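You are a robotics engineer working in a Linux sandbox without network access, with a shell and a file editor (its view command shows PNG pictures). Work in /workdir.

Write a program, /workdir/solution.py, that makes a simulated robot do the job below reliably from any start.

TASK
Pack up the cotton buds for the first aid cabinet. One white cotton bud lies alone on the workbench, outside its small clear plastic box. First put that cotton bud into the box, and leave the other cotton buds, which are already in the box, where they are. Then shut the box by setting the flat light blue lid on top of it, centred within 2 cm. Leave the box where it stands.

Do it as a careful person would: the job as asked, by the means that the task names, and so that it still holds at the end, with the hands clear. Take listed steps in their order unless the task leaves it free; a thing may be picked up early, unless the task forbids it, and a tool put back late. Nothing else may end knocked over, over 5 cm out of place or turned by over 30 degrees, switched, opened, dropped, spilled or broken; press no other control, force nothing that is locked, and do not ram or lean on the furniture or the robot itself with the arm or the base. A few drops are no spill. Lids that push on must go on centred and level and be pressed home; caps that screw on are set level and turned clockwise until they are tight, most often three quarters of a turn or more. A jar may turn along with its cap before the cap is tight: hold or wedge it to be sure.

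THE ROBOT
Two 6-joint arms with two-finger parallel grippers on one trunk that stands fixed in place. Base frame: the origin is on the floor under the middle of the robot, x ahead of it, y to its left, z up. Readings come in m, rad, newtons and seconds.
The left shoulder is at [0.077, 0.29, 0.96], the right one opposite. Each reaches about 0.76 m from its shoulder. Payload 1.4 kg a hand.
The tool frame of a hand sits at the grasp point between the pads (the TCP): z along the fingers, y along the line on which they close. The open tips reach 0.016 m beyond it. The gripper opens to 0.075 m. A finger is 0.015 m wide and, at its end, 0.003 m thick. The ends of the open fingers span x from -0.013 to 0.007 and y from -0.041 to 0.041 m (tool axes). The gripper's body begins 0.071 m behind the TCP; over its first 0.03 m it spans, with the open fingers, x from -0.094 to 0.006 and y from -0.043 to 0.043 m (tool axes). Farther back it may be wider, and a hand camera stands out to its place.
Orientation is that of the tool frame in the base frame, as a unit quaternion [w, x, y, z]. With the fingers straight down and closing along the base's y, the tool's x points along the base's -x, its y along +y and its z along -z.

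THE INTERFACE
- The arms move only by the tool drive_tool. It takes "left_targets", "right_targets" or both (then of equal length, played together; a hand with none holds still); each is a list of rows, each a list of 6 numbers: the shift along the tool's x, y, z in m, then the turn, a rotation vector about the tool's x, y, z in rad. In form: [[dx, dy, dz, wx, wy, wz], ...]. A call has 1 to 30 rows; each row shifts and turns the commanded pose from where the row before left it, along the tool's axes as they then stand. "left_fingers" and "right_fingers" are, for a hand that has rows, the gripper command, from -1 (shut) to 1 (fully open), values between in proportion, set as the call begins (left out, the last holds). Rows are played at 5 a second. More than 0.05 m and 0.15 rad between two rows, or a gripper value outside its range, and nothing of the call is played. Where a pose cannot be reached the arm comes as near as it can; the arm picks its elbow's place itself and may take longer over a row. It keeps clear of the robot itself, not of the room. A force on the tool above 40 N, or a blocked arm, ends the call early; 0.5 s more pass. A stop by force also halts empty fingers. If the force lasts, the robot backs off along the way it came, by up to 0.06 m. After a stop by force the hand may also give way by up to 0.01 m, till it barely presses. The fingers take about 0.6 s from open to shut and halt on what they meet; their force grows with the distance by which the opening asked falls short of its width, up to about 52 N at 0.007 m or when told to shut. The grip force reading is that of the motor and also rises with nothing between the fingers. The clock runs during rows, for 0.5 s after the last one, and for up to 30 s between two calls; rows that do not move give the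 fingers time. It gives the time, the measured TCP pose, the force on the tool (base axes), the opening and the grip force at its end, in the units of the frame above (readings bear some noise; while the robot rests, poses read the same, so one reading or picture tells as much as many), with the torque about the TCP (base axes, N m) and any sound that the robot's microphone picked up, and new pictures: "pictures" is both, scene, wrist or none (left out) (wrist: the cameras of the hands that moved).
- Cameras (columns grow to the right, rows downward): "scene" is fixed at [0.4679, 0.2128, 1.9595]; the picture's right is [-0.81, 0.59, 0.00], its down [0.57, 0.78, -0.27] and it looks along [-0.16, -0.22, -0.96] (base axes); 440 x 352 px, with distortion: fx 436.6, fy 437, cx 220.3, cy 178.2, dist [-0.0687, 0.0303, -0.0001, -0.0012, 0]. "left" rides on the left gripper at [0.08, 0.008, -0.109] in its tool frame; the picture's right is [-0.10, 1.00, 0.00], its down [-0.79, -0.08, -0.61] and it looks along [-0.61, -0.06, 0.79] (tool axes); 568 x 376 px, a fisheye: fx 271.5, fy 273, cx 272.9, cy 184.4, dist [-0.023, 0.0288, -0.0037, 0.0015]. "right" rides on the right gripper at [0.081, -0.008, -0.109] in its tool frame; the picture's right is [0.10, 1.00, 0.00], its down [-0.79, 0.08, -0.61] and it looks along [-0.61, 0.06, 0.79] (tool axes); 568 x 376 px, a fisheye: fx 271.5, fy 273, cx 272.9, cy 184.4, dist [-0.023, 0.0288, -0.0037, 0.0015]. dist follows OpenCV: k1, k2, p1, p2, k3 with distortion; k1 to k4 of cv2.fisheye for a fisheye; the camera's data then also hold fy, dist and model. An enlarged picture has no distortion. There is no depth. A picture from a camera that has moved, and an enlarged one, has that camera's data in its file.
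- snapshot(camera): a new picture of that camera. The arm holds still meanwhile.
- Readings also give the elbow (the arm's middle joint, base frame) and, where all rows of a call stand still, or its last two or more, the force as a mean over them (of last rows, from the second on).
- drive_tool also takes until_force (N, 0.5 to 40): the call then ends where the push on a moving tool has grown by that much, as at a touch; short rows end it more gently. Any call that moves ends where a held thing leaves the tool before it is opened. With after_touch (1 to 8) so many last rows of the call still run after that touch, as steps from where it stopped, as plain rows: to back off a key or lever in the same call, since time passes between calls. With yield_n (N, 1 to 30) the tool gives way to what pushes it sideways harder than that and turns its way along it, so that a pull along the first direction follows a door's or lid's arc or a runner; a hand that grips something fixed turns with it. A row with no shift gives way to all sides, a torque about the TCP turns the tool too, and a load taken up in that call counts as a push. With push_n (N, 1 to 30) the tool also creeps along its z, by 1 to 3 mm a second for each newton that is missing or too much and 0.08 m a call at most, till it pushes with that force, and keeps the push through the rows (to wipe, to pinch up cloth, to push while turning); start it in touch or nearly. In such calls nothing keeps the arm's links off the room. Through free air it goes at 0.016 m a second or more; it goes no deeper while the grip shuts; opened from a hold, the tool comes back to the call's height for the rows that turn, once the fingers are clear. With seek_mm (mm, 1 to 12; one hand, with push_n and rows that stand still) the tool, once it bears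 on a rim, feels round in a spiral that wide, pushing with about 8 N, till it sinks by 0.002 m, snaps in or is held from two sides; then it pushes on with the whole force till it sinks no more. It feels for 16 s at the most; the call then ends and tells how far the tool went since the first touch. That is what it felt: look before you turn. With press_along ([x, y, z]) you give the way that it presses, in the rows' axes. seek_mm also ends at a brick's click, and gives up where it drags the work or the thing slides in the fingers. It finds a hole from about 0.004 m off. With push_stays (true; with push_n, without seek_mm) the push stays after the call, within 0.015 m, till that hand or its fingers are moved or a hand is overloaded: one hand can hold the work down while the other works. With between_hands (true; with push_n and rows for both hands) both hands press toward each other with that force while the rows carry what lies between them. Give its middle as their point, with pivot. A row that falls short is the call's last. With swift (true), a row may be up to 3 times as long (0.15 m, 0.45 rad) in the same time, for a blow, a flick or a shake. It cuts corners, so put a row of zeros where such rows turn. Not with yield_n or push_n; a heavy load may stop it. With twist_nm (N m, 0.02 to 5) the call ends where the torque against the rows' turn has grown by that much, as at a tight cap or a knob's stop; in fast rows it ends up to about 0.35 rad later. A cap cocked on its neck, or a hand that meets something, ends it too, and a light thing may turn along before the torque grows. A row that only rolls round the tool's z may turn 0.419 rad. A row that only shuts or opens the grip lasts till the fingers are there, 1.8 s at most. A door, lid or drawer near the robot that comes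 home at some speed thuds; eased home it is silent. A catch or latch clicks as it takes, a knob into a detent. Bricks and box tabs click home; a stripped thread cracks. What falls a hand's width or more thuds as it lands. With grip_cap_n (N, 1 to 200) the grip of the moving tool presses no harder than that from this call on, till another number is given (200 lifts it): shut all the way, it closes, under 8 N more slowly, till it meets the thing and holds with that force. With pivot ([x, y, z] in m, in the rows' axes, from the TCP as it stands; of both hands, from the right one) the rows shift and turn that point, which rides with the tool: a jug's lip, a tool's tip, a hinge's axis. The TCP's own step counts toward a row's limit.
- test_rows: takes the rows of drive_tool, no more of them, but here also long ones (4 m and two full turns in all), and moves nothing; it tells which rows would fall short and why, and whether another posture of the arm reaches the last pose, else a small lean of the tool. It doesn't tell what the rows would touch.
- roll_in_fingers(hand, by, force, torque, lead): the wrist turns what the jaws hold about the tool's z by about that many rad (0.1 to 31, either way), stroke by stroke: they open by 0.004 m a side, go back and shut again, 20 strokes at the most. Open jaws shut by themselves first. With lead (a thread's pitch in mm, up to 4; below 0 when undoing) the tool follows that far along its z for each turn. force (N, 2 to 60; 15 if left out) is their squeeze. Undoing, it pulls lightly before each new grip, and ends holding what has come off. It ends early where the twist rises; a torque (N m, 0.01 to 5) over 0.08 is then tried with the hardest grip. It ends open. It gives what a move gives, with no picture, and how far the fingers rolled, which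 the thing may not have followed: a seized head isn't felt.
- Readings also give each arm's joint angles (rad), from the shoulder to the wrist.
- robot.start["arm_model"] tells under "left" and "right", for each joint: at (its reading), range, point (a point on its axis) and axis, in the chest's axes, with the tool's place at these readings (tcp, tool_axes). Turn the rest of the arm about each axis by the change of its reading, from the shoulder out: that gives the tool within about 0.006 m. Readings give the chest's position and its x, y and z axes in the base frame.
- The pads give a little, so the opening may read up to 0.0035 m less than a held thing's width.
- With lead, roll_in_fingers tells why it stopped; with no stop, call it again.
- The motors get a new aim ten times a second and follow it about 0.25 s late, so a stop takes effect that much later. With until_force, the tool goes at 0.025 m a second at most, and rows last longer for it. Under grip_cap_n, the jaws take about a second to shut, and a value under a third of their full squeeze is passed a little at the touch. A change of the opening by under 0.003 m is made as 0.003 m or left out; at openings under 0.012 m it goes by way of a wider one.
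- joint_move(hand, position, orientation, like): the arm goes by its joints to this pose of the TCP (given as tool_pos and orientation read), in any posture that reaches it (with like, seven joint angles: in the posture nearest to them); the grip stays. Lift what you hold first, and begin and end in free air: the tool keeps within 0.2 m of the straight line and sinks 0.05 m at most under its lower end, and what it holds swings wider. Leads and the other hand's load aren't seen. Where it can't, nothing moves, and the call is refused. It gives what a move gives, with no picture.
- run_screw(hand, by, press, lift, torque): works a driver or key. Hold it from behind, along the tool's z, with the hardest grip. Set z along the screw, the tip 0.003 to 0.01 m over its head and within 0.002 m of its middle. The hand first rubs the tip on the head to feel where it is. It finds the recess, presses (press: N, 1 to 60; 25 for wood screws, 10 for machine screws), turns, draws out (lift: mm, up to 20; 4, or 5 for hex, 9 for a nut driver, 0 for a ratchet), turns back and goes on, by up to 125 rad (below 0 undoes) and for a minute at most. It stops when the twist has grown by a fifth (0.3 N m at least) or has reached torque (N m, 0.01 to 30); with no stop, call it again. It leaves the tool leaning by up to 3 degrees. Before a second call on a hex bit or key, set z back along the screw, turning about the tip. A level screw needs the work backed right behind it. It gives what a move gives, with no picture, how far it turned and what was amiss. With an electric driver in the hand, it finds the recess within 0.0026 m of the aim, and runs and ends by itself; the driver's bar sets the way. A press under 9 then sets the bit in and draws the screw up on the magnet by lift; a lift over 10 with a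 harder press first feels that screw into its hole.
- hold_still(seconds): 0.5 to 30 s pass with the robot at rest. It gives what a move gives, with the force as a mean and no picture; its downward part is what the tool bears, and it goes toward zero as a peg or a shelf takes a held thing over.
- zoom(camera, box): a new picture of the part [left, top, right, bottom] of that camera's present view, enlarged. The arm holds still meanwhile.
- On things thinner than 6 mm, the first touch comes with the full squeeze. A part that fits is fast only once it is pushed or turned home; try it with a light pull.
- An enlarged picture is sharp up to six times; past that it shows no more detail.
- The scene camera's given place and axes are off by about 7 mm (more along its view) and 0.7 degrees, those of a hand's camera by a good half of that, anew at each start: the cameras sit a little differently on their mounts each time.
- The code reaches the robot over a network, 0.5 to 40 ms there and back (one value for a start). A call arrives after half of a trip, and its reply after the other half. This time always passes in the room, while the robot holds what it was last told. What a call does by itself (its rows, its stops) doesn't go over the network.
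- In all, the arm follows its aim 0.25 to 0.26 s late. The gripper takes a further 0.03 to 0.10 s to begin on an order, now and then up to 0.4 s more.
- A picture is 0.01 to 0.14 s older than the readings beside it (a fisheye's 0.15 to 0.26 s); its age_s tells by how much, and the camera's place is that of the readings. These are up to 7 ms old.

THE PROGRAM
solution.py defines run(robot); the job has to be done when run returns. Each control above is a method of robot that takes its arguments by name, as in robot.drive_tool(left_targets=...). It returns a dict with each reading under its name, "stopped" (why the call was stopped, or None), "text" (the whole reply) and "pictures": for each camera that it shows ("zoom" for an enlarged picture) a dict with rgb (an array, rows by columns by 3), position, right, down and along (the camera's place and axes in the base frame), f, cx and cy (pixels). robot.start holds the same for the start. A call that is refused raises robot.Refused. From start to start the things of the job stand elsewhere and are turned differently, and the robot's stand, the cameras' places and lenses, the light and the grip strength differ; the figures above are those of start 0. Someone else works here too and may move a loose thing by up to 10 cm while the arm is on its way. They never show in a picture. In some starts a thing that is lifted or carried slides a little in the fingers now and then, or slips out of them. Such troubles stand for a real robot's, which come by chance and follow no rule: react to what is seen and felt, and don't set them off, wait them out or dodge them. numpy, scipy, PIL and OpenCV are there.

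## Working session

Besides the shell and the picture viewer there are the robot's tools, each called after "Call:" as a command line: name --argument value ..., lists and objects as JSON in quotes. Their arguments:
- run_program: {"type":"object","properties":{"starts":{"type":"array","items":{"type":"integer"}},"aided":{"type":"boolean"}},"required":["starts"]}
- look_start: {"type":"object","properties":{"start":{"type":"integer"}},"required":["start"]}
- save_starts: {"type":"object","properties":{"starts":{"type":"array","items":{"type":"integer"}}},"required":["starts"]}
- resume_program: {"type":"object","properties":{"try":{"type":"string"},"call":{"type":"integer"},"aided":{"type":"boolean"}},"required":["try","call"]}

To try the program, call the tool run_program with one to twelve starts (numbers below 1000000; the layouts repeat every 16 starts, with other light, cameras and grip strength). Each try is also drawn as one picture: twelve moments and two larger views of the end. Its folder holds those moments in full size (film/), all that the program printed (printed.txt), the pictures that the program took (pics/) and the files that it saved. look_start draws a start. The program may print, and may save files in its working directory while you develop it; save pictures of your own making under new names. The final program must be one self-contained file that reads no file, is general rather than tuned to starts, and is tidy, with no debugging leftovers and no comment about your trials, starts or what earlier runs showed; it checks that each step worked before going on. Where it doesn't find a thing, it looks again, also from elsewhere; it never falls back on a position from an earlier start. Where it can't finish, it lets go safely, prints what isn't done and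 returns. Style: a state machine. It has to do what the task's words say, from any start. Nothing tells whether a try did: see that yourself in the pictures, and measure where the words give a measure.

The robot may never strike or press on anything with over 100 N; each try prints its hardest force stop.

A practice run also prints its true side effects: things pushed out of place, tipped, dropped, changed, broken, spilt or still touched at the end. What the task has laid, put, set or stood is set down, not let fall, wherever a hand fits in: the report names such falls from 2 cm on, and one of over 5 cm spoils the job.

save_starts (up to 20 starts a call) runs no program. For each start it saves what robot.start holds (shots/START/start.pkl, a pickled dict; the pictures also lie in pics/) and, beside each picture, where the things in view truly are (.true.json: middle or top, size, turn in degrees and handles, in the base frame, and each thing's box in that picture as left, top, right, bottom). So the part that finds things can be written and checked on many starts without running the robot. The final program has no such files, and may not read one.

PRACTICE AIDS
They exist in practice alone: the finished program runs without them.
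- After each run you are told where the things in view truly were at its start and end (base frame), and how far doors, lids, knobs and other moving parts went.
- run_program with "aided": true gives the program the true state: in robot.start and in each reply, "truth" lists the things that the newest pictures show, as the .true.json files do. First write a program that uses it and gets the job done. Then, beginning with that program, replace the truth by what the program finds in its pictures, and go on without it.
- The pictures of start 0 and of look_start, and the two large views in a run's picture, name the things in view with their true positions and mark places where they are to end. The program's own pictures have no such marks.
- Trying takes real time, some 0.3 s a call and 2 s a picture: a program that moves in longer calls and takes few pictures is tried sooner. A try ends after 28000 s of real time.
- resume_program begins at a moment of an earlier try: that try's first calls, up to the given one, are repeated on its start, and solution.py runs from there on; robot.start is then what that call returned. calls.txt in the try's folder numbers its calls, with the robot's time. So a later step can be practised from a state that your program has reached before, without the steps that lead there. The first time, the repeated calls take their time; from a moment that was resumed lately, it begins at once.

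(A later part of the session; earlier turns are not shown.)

```bash
cd /workdir && ls parts dev && wc -l parts/* && cat dev/build.sh && cat parts/70_job*
```

```text
dev:
box.pkl
buds.pkl
build.sh
calls.py
cands.pkl
cr.py
ed.py
gl.py
glides.pkl
load.py
mont.py
old.py
old_lidfit.py
pb2.py
pic.py
probe_base.py
probe_creep.py
probe_draw.py
probe_lid.py
rim.py
rims.pkl
scenes.pkl
scenes.py
stands.pkl
steps.pkl
sum.py
sv.py
t1.py
t10.py
t11.pkl
t11.py
t12.py
t13.py
t14.py
t15.py
t16.py
t17.py
t18.py
t19.py
t2.py
t20.py
t21.py
t22.py
t23.py
t24.py
t25.py
t26.py
t27.py
t28.py
t29.py
t3.py
t30.py
t31.py
t32.py
t33.py
t34.py
t35.py
t35s.py
t36.py
t37.py
t38.py
t39.py
t4.py
t40.py
t41.py
t42.py
t5.py
t50.py
t51.py
t52.py
t53.py
t54.py
t55.py
t56.py
t57.py
t58.py
t59.py
t6.py
t60.py
t61.py
t7.py
t8.py
t9.py
t_lid.py
tail_dev.py
tail_drop.py
tail_log.py
tail_survey.py
two.sh
views.py

parts:
00_head.py
05_things.py
10_geometry.py
20_map.py
30_find.py
40_clutter.py
45_survey.py
50_arm.py
60_plan.py
70_job.py
    7 parts/00_head.py
   12 parts/05_things.py
  154 parts/10_geometry.py
  150 parts/20_map.py
  282 parts/30_find.py
   61 parts/40_clutter.py
   81 parts/45_survey.py
  231 parts/50_arm.py
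   89 parts/60_plan.py
  467 parts/70_job.py
 1534 total
#!/bin/bash
# usage: build.sh tail.py   -> solution.py = parts + tail + logging
cd /workdir
python - "$@" <<'PY'
import glob,sys
s='\n\n'.join(open(f).read().strip('\n')+'\n' for f in sorted(glob.glob('parts/*.py')))
for f in sys.argv[1:]: s+='\n\n'+open(f).read()
open('solution.py','w').write(s)
PY
# ---------------------------------------------------------------- the job

PARK = {"left": (0.27, 0.47, 1.0), "right": (0.27, -0.47, 1.0)}
LOOKOUTS = ((0.42, -0.08), (0.42, 0.14), (0.56, 0.03), (0.42, 0.34), (0.56, 0.24), (0.42, -0.28))
SEATED = BOX[2] + LID[2] - LID_SKIRT    # how high the top of the shut lid is
BUD_OPENING = 0.016
BUD_RELEASE = 0.007                     # how far above the floor the opening fingers just clear the other buds
MOST_TROUBLES = 12
MOST_HOOKINGS = 3
AWKWARD = 2.5                           # the cost of a grip on the lid from which the lid is first slid clear
HOOK_DEPTH = 0.0045                     # how far below the box's rim the lid's hooked corner is held
RISE = 0.009                            # how much higher than that corner the next corners are held
PLAY = 0.0008                           # between the skirt and the box, on each side


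class Job:
    """A state machine: each state is a method that returns the next one."""

    def __init__(self, robot):
        self.robot = robot
        self.arms = [Arm(robot, side) for side in PARK]
        self.parked = set()
        self.seen = self.clutter = None
        self.box = None           # where the box was last seen
        self.doubted = None       # where it was expected when a hand camera missed it
        self.lid_home = None      # where the lid last lay on the bench
        self.others = 0           # how many buds the box holds without the lone one
        self.brought = False      # whether the lone bud has been over the box
        self.bud_in = False
        self.clearings = 0
        self.hookings = 0
        self.shut_at = None       # where the lid was left on the box
        self.tried = []           # the grips chosen for the thing in hand
        self.arm = None           # the arm at work
        self.origin = None        # where it took what it holds
        self.width = 0.0          # how wide that thing is
        self.shape = None         # points on that thing
        self.held = None          # that thing, in the frame of the tips
        self.goal = None          # where that thing is to go
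        self.corner = None        # the corner of the lid that goes onto the box first
        self.drawn = None         # the least that this corner has been outside its seat, along and across

    def run(self):
        state, troubles = self.survey, 0
        while state is not None:
            try:
                state = state()
            except (Trouble, self.robot.Refused) as trouble:
                print("Trouble:", trouble)
                troubles += 1
                state = self.recover if troubles < MOST_TROUBLES else self.give_up if troubles == MOST_TROUBLES else self.report

    # ---- states

    def survey(self):
        self.park()
        self.seen = Survey(self.robot, self.seen)
        if self.missing():
            return self.look_around
        return self.decide

    def look_around(self):
        """Looks for what the scene camera does not show with a hand camera, from one place after another."""
        seen = self.seen
        hints = [thing[:2, 3] for thing in (seen.box, self.box) if thing is not None]
        for spot in hints[:1] + list(LOOKOUTS):
            arm = self.look_at(spot)
            if arm is None:
                continue
            view = arm.picture()
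            if not arm.locate(view, seen.bench):
                continue
            if seen.lid is None:
                seen.seek_lid(view)
            if seen.height != seen.bench.height:
                return self.survey
            seen.seek_buds(view, spot, 0.16, arm.close_up)
            if not self.missing():
                break
        return self.decide

    def decide(self):
        seen = self.seen
        if seen.lid is None:
            raise Trouble("the lid is not to be seen")
        if not self.covered():
            if seen.box is None:
                raise Trouble("the box is not to be seen")
            self.box = seen.box
        self.clutter = Clutter(seen.bench, self.box, seen.lid)
        if self.covered():
            if self.shut_at is not None and apart(seen.lid, self.shut_at) < 0.005:
                return self.report
            self.shut_at = None
            return self.pick_lid
        self.shut_at = None
        if self.bud_counted_in() or (self.brought and not seen.loose):
            self.bud_in = True
            return self.pick_lid
        if not seen.loose:
            raise Trouble("the lone cotton bud is not to be seen")
        self.bud_in, self.others = False, max(self.others, len(seen.boxed))
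        return self.pick_bud

    def pick_bud(self):
        seen = self.seen
        bud = seen.loose[len(self.tried) % len(seen.loose)]
        place = raised(free_place(self.box, seen.boxed), BUD_RELEASE)
        depth = BUD[2] / 2 - TOUCH
        choice = choose_grip(self.arms, self.clutter, bud, place, depth, [0], BUD_OPENING, self.tried)
        if choice is None:
            raise Trouble("neither arm reaches both the cotton bud and the box")
        arm, bud, self.goal, grip = choice
        bud = self.bud_near(self.approach(arm, bud @ grip), bud)
        arm.move(raised(bud @ grip, 0.025), pace=0.015, opening=BUD_OPENING)
        bud = self.bud_near(arm.look(seen.bench), bud)
        arm.settle(raised(bud @ grip, 0.012), 0.002, 0.003)
        for push in (0.002, 0.003, 0.004):
            arm.glide(raised(bud @ grip, -push))
            view = arm.look(seen.bench)
            if arm.pose[2, 3] < (bud @ grip)[2, 3] + 0.0005:
                break
        bud, match = fit_near_half(view, bud, 4, 2)
        if match < 0.7 or abs(apply(np.linalg.inv(arm.pose), bud[:3, 3])[1]) > 0.006:
            raise Trouble("the cotton bud is not between the fingers")
        self.origin, self.width, self.shape = raised(arm.pose, 0.003), 0.0, BUD_AXIS[::12]
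        along = apply(np.linalg.inv(bud), arm.pose[:3, 3])[0]
        arm.grip(0, grip_cap_n=20)
        self.held = np.linalg.inv(pose(position=(along, 0, 0)) @ grip)
        arm.glide(self.at_height(arm.pose, CARRY), steps=3)
        self.check_bud(arm.look(seen.bench))
        return self.carry_bud

    def carry_bud(self):
        """Brings the bud in over a long side of the box, where it could not catch on the rim if it fell."""
        arm = self.arm
        above = self.at_height(self.hand_for(self.goal), CARRY)
        sides = [nudged(above, np.r_[self.box[:3, 1] * side * (BOX[1] / 2 + 0.02), 0, 0, 0]) for side in (-1, 1)]
        load, body = apply(self.held, self.shape), hand_body(0)
        self.carry(min(sides, key=lambda hand: self.clutter.risk([hand], body) + self.clutter.overhang([hand], load)))
        self.check_bud(arm.look(self.seen.bench), sure=False)
        self.brought = True
        arm.move(self.at_height(self.hand_for(self.goal), CARRY), pace=0.01)
        return self.lay_bud

    def lay_bud(self):
        arm, seen = self.arm, self.seen
        self.check_box(arm.look(seen.bench))
        for _ in range(5):
            arm.settle(self.at_height(self.hand_for(self.goal), BOX[2] + 0.007), 0.001, 0.002)
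            self.check_bud(arm.look(seen.bench), sure=False)
            if arm.is_at(self.at_height(self.hand_for(self.goal), BOX[2] + 0.007), 0.0015, 0.003):
                break
        arm.settle(raised(self.hand_for(self.goal), 0.006), 0.0012, 0.003)
        self.check_bud(arm.look(seen.bench), sure=False)
        arm.settle(self.hand_for(self.goal), 0.0015, 0.0015)
        self.check_bud(arm.look(seen.bench))
        bud = arm.pose @ self.held
        if not in_box(bud, self.box) or bud[2, 3] > self.goal[2, 3] + 0.005:
            raise Trouble("the cotton bud does not go down into the box")
        arm.grip(0.015)
        self.origin, self.tried, self.bud_in = None, [], True
        return self.survey

    def pick_lid(self):
        """Takes the lid for the box. If it lies badly on the box, it is laid aside first."""
        seen = self.seen
        aside = self.covered() and self.lid_home is not None
        place = self.lid_home if aside else raised(self.box, SEATED)
        depth, slides = LID[2] - 0.002, np.arange(-0.032, 0.033, 0.008)
        may_clear = self.clearings < 2 and not self.covered() and tilt_of(seen.lid) < 0.05
        choice = choose_grip(self.arms, self.clutter, seen.lid, place, depth, slides, FULL_OPENING, self.tried,
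                             AWKWARD if may_clear else np.inf)
        if choice is None and may_clear:
            return self.clear_lid
        if choice is None:
            raise Trouble("neither arm reaches both the lid and its place")
        arm, lid, self.goal, grip = choice
        lid = self.lid_near(self.approach(arm, lid @ grip), lid, 0.005, (12, 6, 3))
        if self.is_seated(lid):
            self.shut_at = lid
            return self.survey
        arm.move(raised(lid @ grip, 0.025), pace=0.015)
        lid = self.lid_near(arm.look(seen.bench), lid, 0.005, (8, 4, 3))
        arm.settle(raised(lid @ grip, 0.012), 0.0015, 0.003)
        lid = self.lid_near(arm.look(seen.bench), lid, 0.005, (8, 4, 3))
        arm.settle(raised(lid @ grip, 0.012), 0.002, 0.005)
        arm.settle(lid @ grip, 0.003, 0.001)
        self.origin, self.width, self.shape = arm.pose, LID[1], LID_TOP - (0, 0, LID[2])
        arm.grip(0, grip_cap_n=25)
        self.held = np.linalg.inv(arm.pose) @ lid
        self.held[1, 3] = 0
        self.check_lid(arm.look(seen.bench))
        arm.glide(self.at_height(arm.pose, CARRY), steps=3)
        self.check_lid(arm.look(seen.bench))
        if aside:
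            self.origin = self.hand_for(self.goal)
            return self.recover
        if tilt_of(lid) < 0.05:
            self.lid_home = lid
        return self.carry_lid

    def clear_lid(self):
        """Slides a lid that is awkward to grip into the clear, with the shut fingers resting on its top."""
        self.clearings, self.tried = self.clearings + 1, []
        lid = self.seen.lid
        top, shift = flat_pose(*lid[:3, 3], 0), choose_shift(self.arms, self.clutter, lid)
        choice = choose_grip(self.arms, self.clutter, top, nudged(top, shift), -TOUCH, (-0.015, 0), 0, [])
        if choice is None:
            raise Trouble("neither arm reaches the lid")
        arm, top, _, grip = choice
        self.lid_near(self.approach(arm, top @ grip), lid, 0.005, (12, 6, 3))
        arm.move(raised(top @ grip, 0.02), pace=0.015, opening=0)
        self.lid_near(arm.look(self.seen.bench), lid, 0.005, (12, 6, 3))
        arm.glide(raised(top @ grip, -0.001))
        arm.wipe(shift)
        return self.survey

    def carry_lid(self):
        arm = self.arm
        self.carry(self.hand_for(self.goal))
        view = arm.look(self.seen.bench)
        self.check_lid(view)
        self.check_box(view, apply(arm.pose @ self.held, LID_BLOCK))
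        hands = {corner: self.hand_for(hooked(self.goal, corner, 0, 0, RISE)) for corner in ((-1, -1), (-1, 1))}
        self.corner = max(hands, key=lambda corner: arm.chain.slack([arm.aim(hands[corner])]))
        self.drawn = np.full(2, -PLAY)
        return self.hook_lid if self.hookings < MOST_HOOKINGS else self.lay_lid

    def hook_lid(self):
        """Tips the lid and lowers the skirt of one corner outside the box."""
        self.hookings += 1
        self.bring_lid(hooked(self.goal, self.corner, 0.0025, -0.005, RISE), 0.0015, 0.0025)
        self.bring_lid(hooked(self.goal, self.corner, 0.0025, HOOK_DEPTH, RISE), 0.0015, 0.001)
        return self.draw_lid

    def draw_lid(self):
        """Draws the hooked corner snug against the box."""
        for _ in range(3):
            if not self.is_hooked():
                break
            snug = self.draw(0.0009, HOOK_DEPTH, RISE)
            if snug and self.is_hooked():
                return self.lower_lid
        return self.hook_again

    def lower_lid(self):
        """Levels the lid while it keeps drawing, so that the far sides of its skirt clear the box."""
        self.draw(0.003, LID_SKIRT, 0)
        proud = apply(self.off_goal(), LID_CORNERS)[:, 2].max()
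        return self.centre_lid if proud < 0.0035 else self.hook_again

    def centre_lid(self):
        """Takes the box back by the few millimetres that the lid has drawn it along."""
        self.arm.glide(self.hand_for(raised(self.goal, 0.0005)), steps=5)
        return self.release_lid

    def hook_again(self):
        """The second attempt follows at once; before any other, the box is looked at anew."""
        if self.hookings > 1:
            raise Trouble("the lid does not go down over the box")
        return self.hook_lid

    def lay_lid(self):
        """The last resort: sets the lid down level on the middle of the box."""
        self.bring_lid(raised(self.goal, LID_SKIRT + 0.005), 0.001, 0.002)
        self.arm.glide(self.hand_for(raised(self.goal, 0.003)))
        return self.release_lid

    def release_lid(self):
        arm = self.arm
        lid = arm.pose @ self.held
        arm.grip(FULL_OPENING)
        self.origin = None
        arm.move(raised(arm.pose, 0.03), pace=0.01)
        lid = self.lid_near(arm.look(self.seen.bench), lid, 0.005, (12, 6, 3))
        if not self.is_seated(lid) and self.hookings < MOST_HOOKINGS:
            raise Trouble("the lid does not sit right on the box")
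        self.shut_at = lid
        return self.survey

    def recover(self):
        self.put_back()
        return self.survey

    def give_up(self):
        self.put_back()
        self.park()
        return self.report

    def report(self):
        if not self.bud_in:
            print("Not done: the lone cotton bud is not in the box.")
        if self.shut_at is None:
            print("Not done: the lid does not shut the box.")
        elif not self.is_seated(self.shut_at):
            print("Not quite done: the lid lies on the box, but its skirt is not down all round.")
        elif self.bud_in:
            print("Done: the cotton bud is in the box and the lid is on.")

    # ---- what the states share

    def covered(self):
        """Whether the lid lies or leans on the box."""
        if self.box is None or self.seen.lid is None:
            return False
        return inset(apply(self.seen.lid, LID_TOP), self.box, BOX).max() > 0.003

    def bud_counted_in(self):
        """Whether the box holds one bud more, and either it was laid there or none lies about."""
        return 0 < self.others < len(self.seen.boxed) and (self.bud_in or not self.seen.loose)

    def missing(self):
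        """Whether something that the next step needs has not been seen."""
        seen = self.seen
        if seen.lid is None or self.covered():
            return seen.lid is None
        return not self.bud_counted_in() and (not seen.loose or seen.row < FULL_ROW - BUD[1])

    def is_seated(self, lid):
        return abs(lid[2, 3] - self.seen.height - SEATED) < 0.0015 and tilt_of(lid) < 0.03

    def is_hooked(self):
        low = low_corner(self.corner)
        return (apply(self.off_goal(), low) - low)[2] < LID_SKIRT - 0.002

    def off_goal(self):
        """The held thing in the frame of its goal."""
        return np.linalg.inv(self.goal) @ self.arm.pose @ self.held

    def hand_for(self, place):
        """Where the hand has to be for the held thing to be at that place."""
        return place @ np.linalg.inv(self.held)

    def at_height(self, hand, height):
        return raised(hand, self.seen.height + height - hand[2, 3])

    def park(self, but=None):
        for arm in self.arms:
            if arm is but or arm.side in self.parked:
                continue
            goal = nudged(pose(hand_rotation(0, 0.3), PARK[arm.side]), arm.offset)
            if self.clutter is not None and arm.pose[2, 3] < self.seen.height + TALLEST:
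                self.withdraw(arm)
                arm.move(*choose_way(arm, self.clutter, goal), pace=0.04)
            else:
                arm.move(goal, pace=0.04)
            arm.rest_at(goal)
            self.parked.add(arm.side)

    def withdraw(self, arm):
        clear = self.at_height(arm.pose, max(arm.pose[2, 3] - self.seen.height, CARRY + 0.01))
        for back in (0.025, 0.05, 0.08):
            away = self.at_height(stood_off(clear, back), max(clear[2, 3] - self.seen.height, 0.09))
            if arm.chain.slack([arm.aim(away)]) > 0.15:
                break
        arm.move(clear, away, pace=0.015)

    def carry(self, hand):
        """Carries the held thing to above where the hand would set it down."""
        way = choose_way(self.arm, self.clutter, self.at_height(hand, CARRY), apply(self.held, self.shape))
        self.arm.move(*way, pace=0.02)

    def bring_lid(self, place, sideways, upwards):
        """Brings the held lid to within so much of that place, as the hand camera sees it."""
        arm = self.arm
        for _ in range(3):
            arm.settle(self.hand_for(place), sideways, upwards)
            self.check_lid(arm.look(self.seen.bench))
            if arm.is_at(self.hand_for(place), sideways + 0.0005, upwards + 0.0005):
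                break

    def draw(self, farther, depth, rise):
        """Draws the hooked corner farther than it has been, since the light box gives way.

        Tells whether it still bears on the box both ways."""
        arm, low = self.arm, low_corner(self.corner)
        place = hooked(self.goal, self.corner, self.drawn - farther, depth, rise)
        arm.glide(self.hand_for(place), onward=-(self.goal[:3, :2] * self.corner).T)
        self.check_lid(arm.look(self.seen.bench))
        outside = (apply(self.off_goal(), low) - low)[:2] * self.corner
        self.drawn = np.minimum(self.drawn, outside)
        return np.all(outside < self.drawn + 0.0006)

    def put_back(self):
        """Sets down what the arm may hold where it took it."""
        origin, self.origin = self.origin, None
        if origin is None:
            return
        arm = self.arm
        if abs(arm.opening - self.width) < 0.01:
            arm.move(self.at_height(arm.pose, CARRY), pace=0.01)
            self.carry(origin)
            arm.locate(arm.picture(), self.seen.bench)
            arm.settle(raised(origin, 0.012), 0.002, 0.003)
            arm.glide(origin)
        arm.grip(arm.opening + 0.016)

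    def look_at(self, spot):
        """Brings a hand camera over that spot, high above all things. Returns its arm, or None if none reaches."""
        height = self.seen.height + TALLEST + 0.02
        for arm, lean in itertools.product(sorted(self.arms, key=lambda arm: -spot[1] * PARK[arm.side][1]), (20, 30)):
            way = unit(np.subtract(spot, arm.chain.points[0, :2]))
            hand = pose(hand_rotation(np.arctan2(way[1], way[0]), np.radians(lean)), (*(spot - 0.06 * way), height))
            if arm.chain.slack(straight(arm.reading, arm.aim(hand), 0.05, 0.3)) > 0.2:
                self.park(but=arm)
                self.parked.discard(arm.side)
                arm.move(hand, pace=0.04, opening=FULL_OPENING)
                return arm
        return None

    def approach(self, arm, pick):
        """Brings the open hand to where it sees the thing, and returns that view."""
        self.park(but=arm)
        self.parked.discard(arm.side)
        self.arm = arm
        arm.move(*choose_way(arm, self.clutter, stood_off(pick)), pace=0.04, opening=FULL_OPENING)
        for lower, swing in ((0.01, 0), (0.02, 0.15), (0.02, -0.15), (0.01, 0.3), (0, 0)):
            arm.find_tips()
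            if arm.mount is not None:
                break
            arm.look(self.seen.bench)
            arm.move(nudged(stood_off(pick), np.array([0, 0, -lower, 0, 0, swing])))
        view = arm.look(self.seen.bench)
        if arm.chain.slack([arm.aim(pick), arm.aim(self.at_height(pick, CARRY))]) < 0.18:
            raise Trouble(f"the {arm.side} arm would be stretched too far")
        return view

    def bud_near(self, view, bud):
        bud, match = fit_bud(view, bud, 8, 4)
        if match < 0.75:
            raise Trouble("the cotton bud is no longer where it was")
        return bud

    def lid_near(self, view, lid, spread, reaches):
        lid, sides = fit_lid(view, lid, (spread,) * 3 + (10 * spread,) * 3, reaches)
        if np.sort(sides)[1] < 0.3 or sides.mean() < 0.45:
            raise Trouble("the lid is not where it should be")
        return lid

    def check_bud(self, view, sure=True):
        """Sees how the bud sits in the fingers. In front of other buds it shows poorly."""
        expected = self.arm.pose @ self.held
        bud, match = fit_near_half(view, expected, 10, 1)
        if self.arm.opening < 0.0008:
            raise Trouble("the cotton bud is not in the fingers")
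        if match > 0.8:
            self.held = np.linalg.inv(self.arm.pose) @ bud
        elif sure and (match < 0.45 or apart(bud, expected) > 0.004):
            raise Trouble("the cotton bud has shifted in the fingers")

    def check_lid(self, view):
        if abs(self.arm.opening - LID[1]) > 0.005:
            raise Trouble("the lid is not in the fingers")
        self.held = np.linalg.inv(self.arm.pose) @ self.lid_near(view, self.arm.pose @ self.held, 0.005, (16, 6, 3))

    def check_box(self, view, cover=None):
        """A box that was missed before and then found unmoved is merely hard to see from here."""
        if self.doubted is not None and apart(self.doubted, self.box) < 0.003:
            return
        if not box_stands(view, self.seen.boxed, cover):
            self.doubted = self.box
            raise Trouble("the box is no longer where it was")


def run(robot):
    Job(robot).run()
```

```bash
cd /workdir && cat parts/00_head* parts/05_things* parts/50_arm* parts/60_plan*
```

```text
import itertools

import cv2
import numpy as np
from scipy import ndimage, optimize
from scipy.spatial.transform import Rotation

# The things of the job: length, width, height (m).
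BUD = (0.074, 0.0046, 0.0046)
BOX = (0.086, 0.056, 0.022)
LID = (0.090, 0.060, 0.0072)
BOX_FLOOR = 0.002
BOX_WALL = 0.0015
LID_SKIRT = 0.006
FULL_ROW = BOX[1] - 2 * (BOX_WALL + BUD[1])    # between the outer buds of a row that fills the box

# Tints in plain light: log(red / green), log(green / blue).
WOOD_TINT = (0.23, 0.78)
LID_TINT = (-0.10, -0.02)
# ---------------------------------------------------------------- the arms

TIPS = pose(position=(0.007, 0, 0.0145))    # the lowest corner of leaning fingers, in the tool frame
TIPS_WIDER = 0.00325                        # how much farther apart the tips' middles are than the pads
TIP_OUTLINE = ((5, 31), (15, 64), (30, 79))  # a finger's width so far below its tip, in quarter pixels of a close-up
FULL_OPENING = 0.075
STRAIGHT_ELBOW = 0.25                       # the elbow's angle at full reach (rad)
TRAIL = np.array([[-5, -17, -10, -6, -5, -4],    # how far each joint trails its command going backwards
                  [5, 12, 4, 6, 5, 4]]) * 1e-3   # and going forwards (rad)


class Trouble(Exception):
    """A step did not go as it should."""


def tips_reading(reply, side):
    w, x, y, z = reply[side + "_orientation"]
    return pose(Rotation.from_quat([x, y, z, w]).as_matrix(), reply[side + "_tool_pos"]) @ TIPS


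def straight(start, goal, shift, swing):
    """Poses from start to goal in equal steps no longer than the given ones."""
    step = difference(goal, start)
    count = int(max(np.linalg.norm(step[:3]) / shift, np.linalg.norm(step[3:]) / swing)) + 1
    return [nudged(start, step * (index + 1) / count) for index in range(count)]


class Chain:
    """The kinematics of an arm, from its joint angles to its finger tips."""

    def __init__(self, start, side):
        model = start["arm_model"][side]
        limits = np.array(model["range"])
        moving = limits[:, 1] > limits[:, 0]
        chest = pose(np.transpose(start["chest axes"]), start["chest position"])
        self.limits = limits[moving]
        self.home = np.array(model["at"])[moving]
        self.points = apply(chest, model["point"])[moving]
        self.axes = unit(np.array(model["axis"])[moving] @ chest[:3, :3].T)
        self.tips = tips_reading(start, side)

    def forward(self, angles):
        """The pose of the tips and its Jacobian."""
        frame, axes, points = np.eye(4), [], []
        for rotation, axis, point in zip(turn(self.axes * (angles - self.home)[:, None]), self.axes, self.points):
            axes.append(frame[:3, :3] @ axis)
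            points.append(apply(frame, point))
            frame = frame @ pose(rotation, point - rotation @ point)
        tips = frame @ self.tips
        return tips, np.hstack([np.cross(axes, tips[:3, 3] - np.array(points)), axes]).T

    def inverse(self, goal, angles=None):
        """Joint angles for a pose of the tips, or None if it is out of reach."""
        angles = self.home if angles is None else angles
        for _ in range(30):
            tips, jacobian = self.forward(angles)
            error = difference(goal, tips)
            if np.abs(error).max() < 1e-5:
                return angles
            step = np.linalg.solve(jacobian.T @ jacobian + 1e-6 * np.eye(6), jacobian.T @ error)
            angles = np.clip(angles + step * min(1, 0.4 / np.abs(step).max()), *self.limits.T)
        return None

    def slack(self, poses):
        """How far the joints stay from their limits along these poses (rad); 0 if one is out of reach."""
        angles, least = None, np.inf
        for goal in poses:
            angles = self.inverse(goal, angles)
            if angles is None:
                return 0.0
            room = np.minimum(angles - self.limits[:, 0], self.limits[:, 1] - angles)
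            room[2] = min(angles[2] - STRAIGHT_ELBOW, 0.5 * (self.limits[2, 1] - angles[2]))
            least = min(least, room.min())
        return least

    def stretch(self, goal):
        """How much too straight the elbow is at that pose for fine moves (rad)."""
        angles = self.inverse(goal)
        return np.inf if angles is None else max(0.0, 1.2 - angles[2])


def finger_tips(view, hand, opening):
    """Where the tips of the open fingers lie in the camera's frame, or None if their outline is not clean."""
    grey = view.rgb.mean(axis=-1)
    corners = []
    for side in (-1, 1):
        left, top = (view.pixels(apply(hand, [-0.003, side * (opening + TIPS_WIDER) / 2, 0])) - 55).astype(int)
        patch = grey[max(top, 0):top + 110, max(left, 0):left + 110]
        if patch.shape != (110, 110):
            return None
        patch = cv2.resize(patch, None, fx=4, fy=4, interpolation=cv2.INTER_CUBIC)
        labels, _ = ndimage.label(patch < np.percentile(patch, (2, 70)).mean())
        finger = labels == np.bincount(labels[-1], labels[-1] > 0).argmax()
        row = finger.any(axis=1).argmax()
        if not 8 < row < 400 or any(abs(finger[row + down].sum() - width) > 10 for down, width in TIP_OUTLINE):
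            return None
        corners.append([left + (np.flatnonzero(finger[row + 30]).mean() + 0.5) / 4 - 0.5, top + row / 4 - 0.5])
    rays = view.rays(corners) @ hand[:3, :3]
    rays /= rays[:, 2:]
    middle = view.pose[:3, 3] + hand[:3, :3] @ rays.mean(axis=0) * (opening + TIPS_WIDER) / (rays[1, 1] - rays[0, 1])
    if abs(rays[1, 0] - rays[0, 0]) > 0.025 or np.linalg.norm(middle - hand[:3, 3]) > 0.025:
        return None
    return np.linalg.inv(view.pose) @ pose(hand[:3, :3], middle)


class Arm:
    """One arm with its camera. All poses are those of the finger tips."""

    def __init__(self, robot, side):
        self.robot, self.side = robot, side
        self.chain = Chain(robot.start, side)
        self.read(robot.start)
        self.command = self.reading
        self.offset = np.zeros(6)    # from the reading to the pose on the map
        self.mount = None            # the tips in the camera's frame

    def read(self, reply):
        self.reading = tips_reading(reply, self.side)
        self.opening = reply[self.side + "_grip_width"]
        self.angles = list(reply[self.side + "_joint angles"])

    @property
    def pose(self):
        return nudged(self.reading, self.offset)

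    def aim(self, goal):
        """What the arm must read to be at that pose on the map."""
        return nudged(goal, -self.offset)

    def play(self, commands, opening=None, **options):
        rows = []
        for command in commands:
            step = TIPS @ np.linalg.inv(self.command) @ command @ np.linalg.inv(TIPS)
            rows.append([*step[:3, 3].tolist(), *turn_vector(step[:3, :3]).tolist()])
            self.command = command
        if opening is not None:
            options[self.side + "_fingers"] = float(np.clip(2 * opening / FULL_OPENING - 1, -1, 1))
        for first in range(0, len(rows), 30):
            reply = self.robot.drive_tool(**{self.side + "_targets": rows[first:first + 30]}, **options)
            self.read(reply)
            if reply["stopped"] or "out of reach" in reply["text"]:
                self.command = self.reading
                raise Trouble(f"the {self.side} arm stopped short: {reply['stopped'] or 'out of reach'}")

    def move(self, *goals, pace=0.025, **options):
        commands = [self.command]
        for goal in goals:
            commands += straight(commands[-1], self.aim(goal), pace, min(5 * pace, 0.12))
        self.play(commands[1:] + commands[-1:], **options)

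    def rest_at(self, goal):
        """Names a pose outright, in free air, so that the command is known exactly again."""
        tool = self.aim(goal) @ np.linalg.inv(TIPS)
        x, y, z, w = Rotation.from_matrix(tool[:3, :3]).as_quat().tolist()
        self.read(self.robot.joint_move(hand=self.side, position=tool[:3, 3].tolist(), orientation=[w, x, y, z], like=self.angles))
        self.command = self.aim(goal)

    def grip(self, opening, **options):
        self.play([self.command] * 7, opening, **options)

    def glide(self, goal, steps=7, onward=()):
        """An exact straight move. Each joint's command leads by what its friction holds it back, and half of
        what is missing after a step is added to the next ones, but never against the onward directions."""
        whole = difference(self.aim(goal), self.reading)
        way = []
        for share in np.linspace(0, 1, steps + 1):
            way.append(self.chain.inverse(nudged(self.reading, whole * share), way[-1] if way else None))
            if way[-1] is None:
                raise Trouble(f"the {self.side} arm cannot reach its goal")
        travel = way[-1] - way[0]
        lead, extra = np.where(travel > 0, TRAIL[1], TRAIL[0]) * (np.abs(travel) > 0.002), np.zeros(6)
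        for angles in way[1:]:
            self.play(straight(self.command, nudged(self.chain.forward(angles + lead)[0], extra), 0.01, 0.05))
            missing = difference(self.chain.forward(angles)[0], self.reading)
            for direction in onward:
                missing[:3] -= min(0, missing[:3] @ direction) * direction
            extra += 0.5 * missing
            extra[:3] = np.clip(extra[:3], -0.006, 0.006)

    def wipe(self, step):
        """Moves by that step while the tips press lightly on what is beneath them."""
        down = -self.command[2, :3]
        self.play([self.command] * 3 + straight(self.command, nudged(self.command, step), 0.004, 1), push_n=3, press_along=down.tolist())

    def is_at(self, goal, sideways, upwards):
        error = difference(goal, self.pose)
        return np.hypot(*error[:2]) < sideways and abs(error[2]) < upwards and np.linalg.norm(error[3:]) < 0.014

    def settle(self, goal, sideways, upwards):
        """Glides to the goal till the tips are within so much of it."""
        for steps in (7, 4, 4, 4, 4):
            if not self.is_at(goal, sideways, upwards):
                self.glide(goal, steps)

    def picture(self):
        """The hand camera's view, placed by the readings and the known offset."""
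        self.play([self.command], pictures="none")
        view = View(self.robot.snapshot(camera=self.side)["pictures"][self.side])
        self.nominal = np.linalg.inv(view.pose) @ self.reading
        view.pose = self.pose @ np.linalg.inv(self.nominal if self.mount is None else self.mount)
        return view

    def close_up(self, view, points, margin=6):
        """An enlarged picture of these points, from where the view was taken."""
        picture = self.robot.zoom(camera=self.side, box=frame_around(view, points, margin))["pictures"]["zoom"]
        close = View(picture, view.gains)
        close.pose = view.pose @ self.nominal @ np.linalg.inv(self.reading) @ close.pose
        return close

    def find_tips(self):
        """With the fingers open over a light ground, learns where they are for the camera."""
        view = self.picture()
        hand = view.pose @ self.nominal
        tips = apply(hand, [[0, -0.055, 0], [0, 0.055, 0]])
        close = self.close_up(view, tips)
        found = finger_tips(close, hand, self.opening)
        if found is not None:
            self.mount = np.linalg.inv(view.pose) @ close.pose @ found

    def locate(self, view, bench):
        """Places a fresh view on the map by the grain of the wood, and corrects the arm's offset. Tells if it could."""
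        placed = bench.place(view)
        if placed:
            self.offset = difference(view.pose @ (self.nominal if self.mount is None else self.mount), self.reading)
        return placed

    def look(self, bench):
        view = self.picture()
        if not self.locate(view, bench):
            raise Trouble(f"the {self.side} hand cannot tell where it is")
        return view
# ---------------------------------------------------------------- choosing grips and ways

CARRY = 0.04    # how high above the bench top things are carried
TOUCH = 0.0013  # how high the tips are above the bench top when the pads touch it


def stood_off(hand, back=0.025, up=0.08):
    """The hand above and behind that pose, from where its camera sees what it is to grip."""
    return pose(hand[:3, :3], hand[:3, 3] + unit(hand[:3, 0] * (1, 1, 0)) * back + (0, 0, up))


def choose_grip(arms, clutter, thing, goal, depth, slides, opening, tried, limit=np.inf):
    """The arm, the turn of thing and goal and the grip in the thing's frame that best suit reach and room.

    None if each costs more than the limit. A choice that keeps coming back among those tried makes way for another."""
    body, table = hand_body(opening), clutter.points[0, 0, 2]
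    options = []
    for start, end, lean, slide in itertools.product((thing, thing @ HALF_TURN), (goal, goal @ HALF_TURN), range(10, 55, 5), slides):
        grip = pose(hand_rotation(0, np.radians(lean)), (slide, 0, -depth))
        pick, place = start @ grip, end @ grip
        leans = np.degrees(np.arcsin([-pick[2, 0], -place[2, 0]]))
        if leans.max() < 37:
            risk = sum(clutter.risk([hand, raised(hand, 0.02), stood_off(hand)], body) for hand in (pick, place))
            options.append((risk + 12 * abs(slide) + 0.02 * abs(lean - 25), start, end, grip))
    best, least = None, limit
    for (cost, start, end, grip), arm in itertools.product(sorted(options, key=lambda option: option[0]), arms):
        if cost >= least:
            break
        pick, place = start @ grip, end @ grip
        above = [pose(hand[:3, :3], (*hand[:2, 3], table + CARRY + 0.01)) for hand in (pick, place)]
        poses = [stood_off(pick), pick] + straight(*above, 0.08, 0.5) + [place, stood_off(place)]
        slack = arm.chain.slack([arm.aim(hand) for hand in poses])
        repeats = sum(other is arm and np.linalg.norm(difference(hand, place)[3:]) < 0.13 for other, hand in tried)
        cost += 6 * max(0, 0.75 - slack) + 0.3 * (arm.mount is None) + 0.5 * max(0, repeats - 1)
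        if slack > 0.2:
            cost += 4 * arm.chain.stretch(arm.aim(place))
            if cost < least:
                best, least = (arm, start, end, grip), cost
    if best is not None:
        tried.append((best[0], best[2] @ best[3]))
    return best


def choose_shift(arms, clutter, lid):
    """The step along the bench top that takes the lid to where open fingers have room and the arms reach it well."""
    skirt = LID_TOP - (0, 0, LID[2])
    hands = np.vstack([apply(pose(hand_rotation(heading, 0.5), (0, 0, -LID[2])), hand_body(FULL_OPENING)) for heading in (0, np.pi)])

    def cost(shift):
        way = straight(lid, nudged(lid, shift), 0.005, 1)
        far = max(np.linalg.norm(way[-1][:2, 3] - arm.chain.points[0, :2]) for arm in arms)
        return (np.linalg.norm(shift) + 2 * max(0, far - 0.54) + 0.02 * len(way) * clutter.risk(way, skirt)
                + 0.2 * clutter.risk(way[-1:], hands) + 0.1 * clutter.tightness(way[-1:], skirt) + clutter.overhang(way, skirt))

    return min((np.r_[shift, 0, 0, 0] for shift in level_grid((0, 0, 0), 0.07, 0.01).reshape(-1, 3)), key=cost)


def choose_way(arm, clutter, goal, load=None):
    """Poses that lead the arm to the goal clear of other things, and keep a load low and over the bench."""
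    body = hand_body(arm.opening) if load is None else np.vstack([hand_body(arm.opening), load])
    whole = difference(goal, arm.pose)
    aside = np.linspace(-0.12, 0.12, 9)
    options = []
    for x, y, z, share in itertools.product(aside, aside, (0, 0.05), (0, 0.5, 1)):
        via = nudged(arm.pose, np.r_[whole[:3] / 2 + (x, y, z), whole[3:] * share])
        poses = straight(arm.pose, via, 0.015, 0.15) + straight(via, goal, 0.015, 0.15)
        length = np.linalg.norm(np.diff([arm.pose[:3, 3], via[:3, 3], goal[:3, 3]], axis=0), axis=1).sum()
        cost = length + 0.02 * abs(share - 0.5) + 0.3 * clutter.tightness(poses, body)
        if load is not None:
            cost += 6 * z + clutter.overhang(poses, load)
        options.append((cost, via, poses))
    for _, via, poses in sorted(options, key=lambda option: option[0]):
        if arm.chain.slack([arm.aim(hand) for hand in poses[1::2] + [goal]]) > 0.1:
            return via, goal
    raise Trouble(f"the {arm.side} arm finds no way")


def low_corner(corner):
    """A corner of the skirt's lower edge, in the frame of the lid."""
    return np.array([*corner, -2]) * LID / 2


def hooked(seat, corner, outside, depth, rise):
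    """The lid tipped towards one corner, whose skirt is so far outside its seat and so deep below the box's rim.

    The corners next to that one are higher by rise."""
    low = low_corner(corner)
    tip = turn([-corner[1] * rise / LID[1], corner[0] * rise / LID[0], 0])
    return seat @ pose(tip, low + (*(outside * np.array(corner)), LID_SKIRT - depth)) @ pose(position=-low)
```

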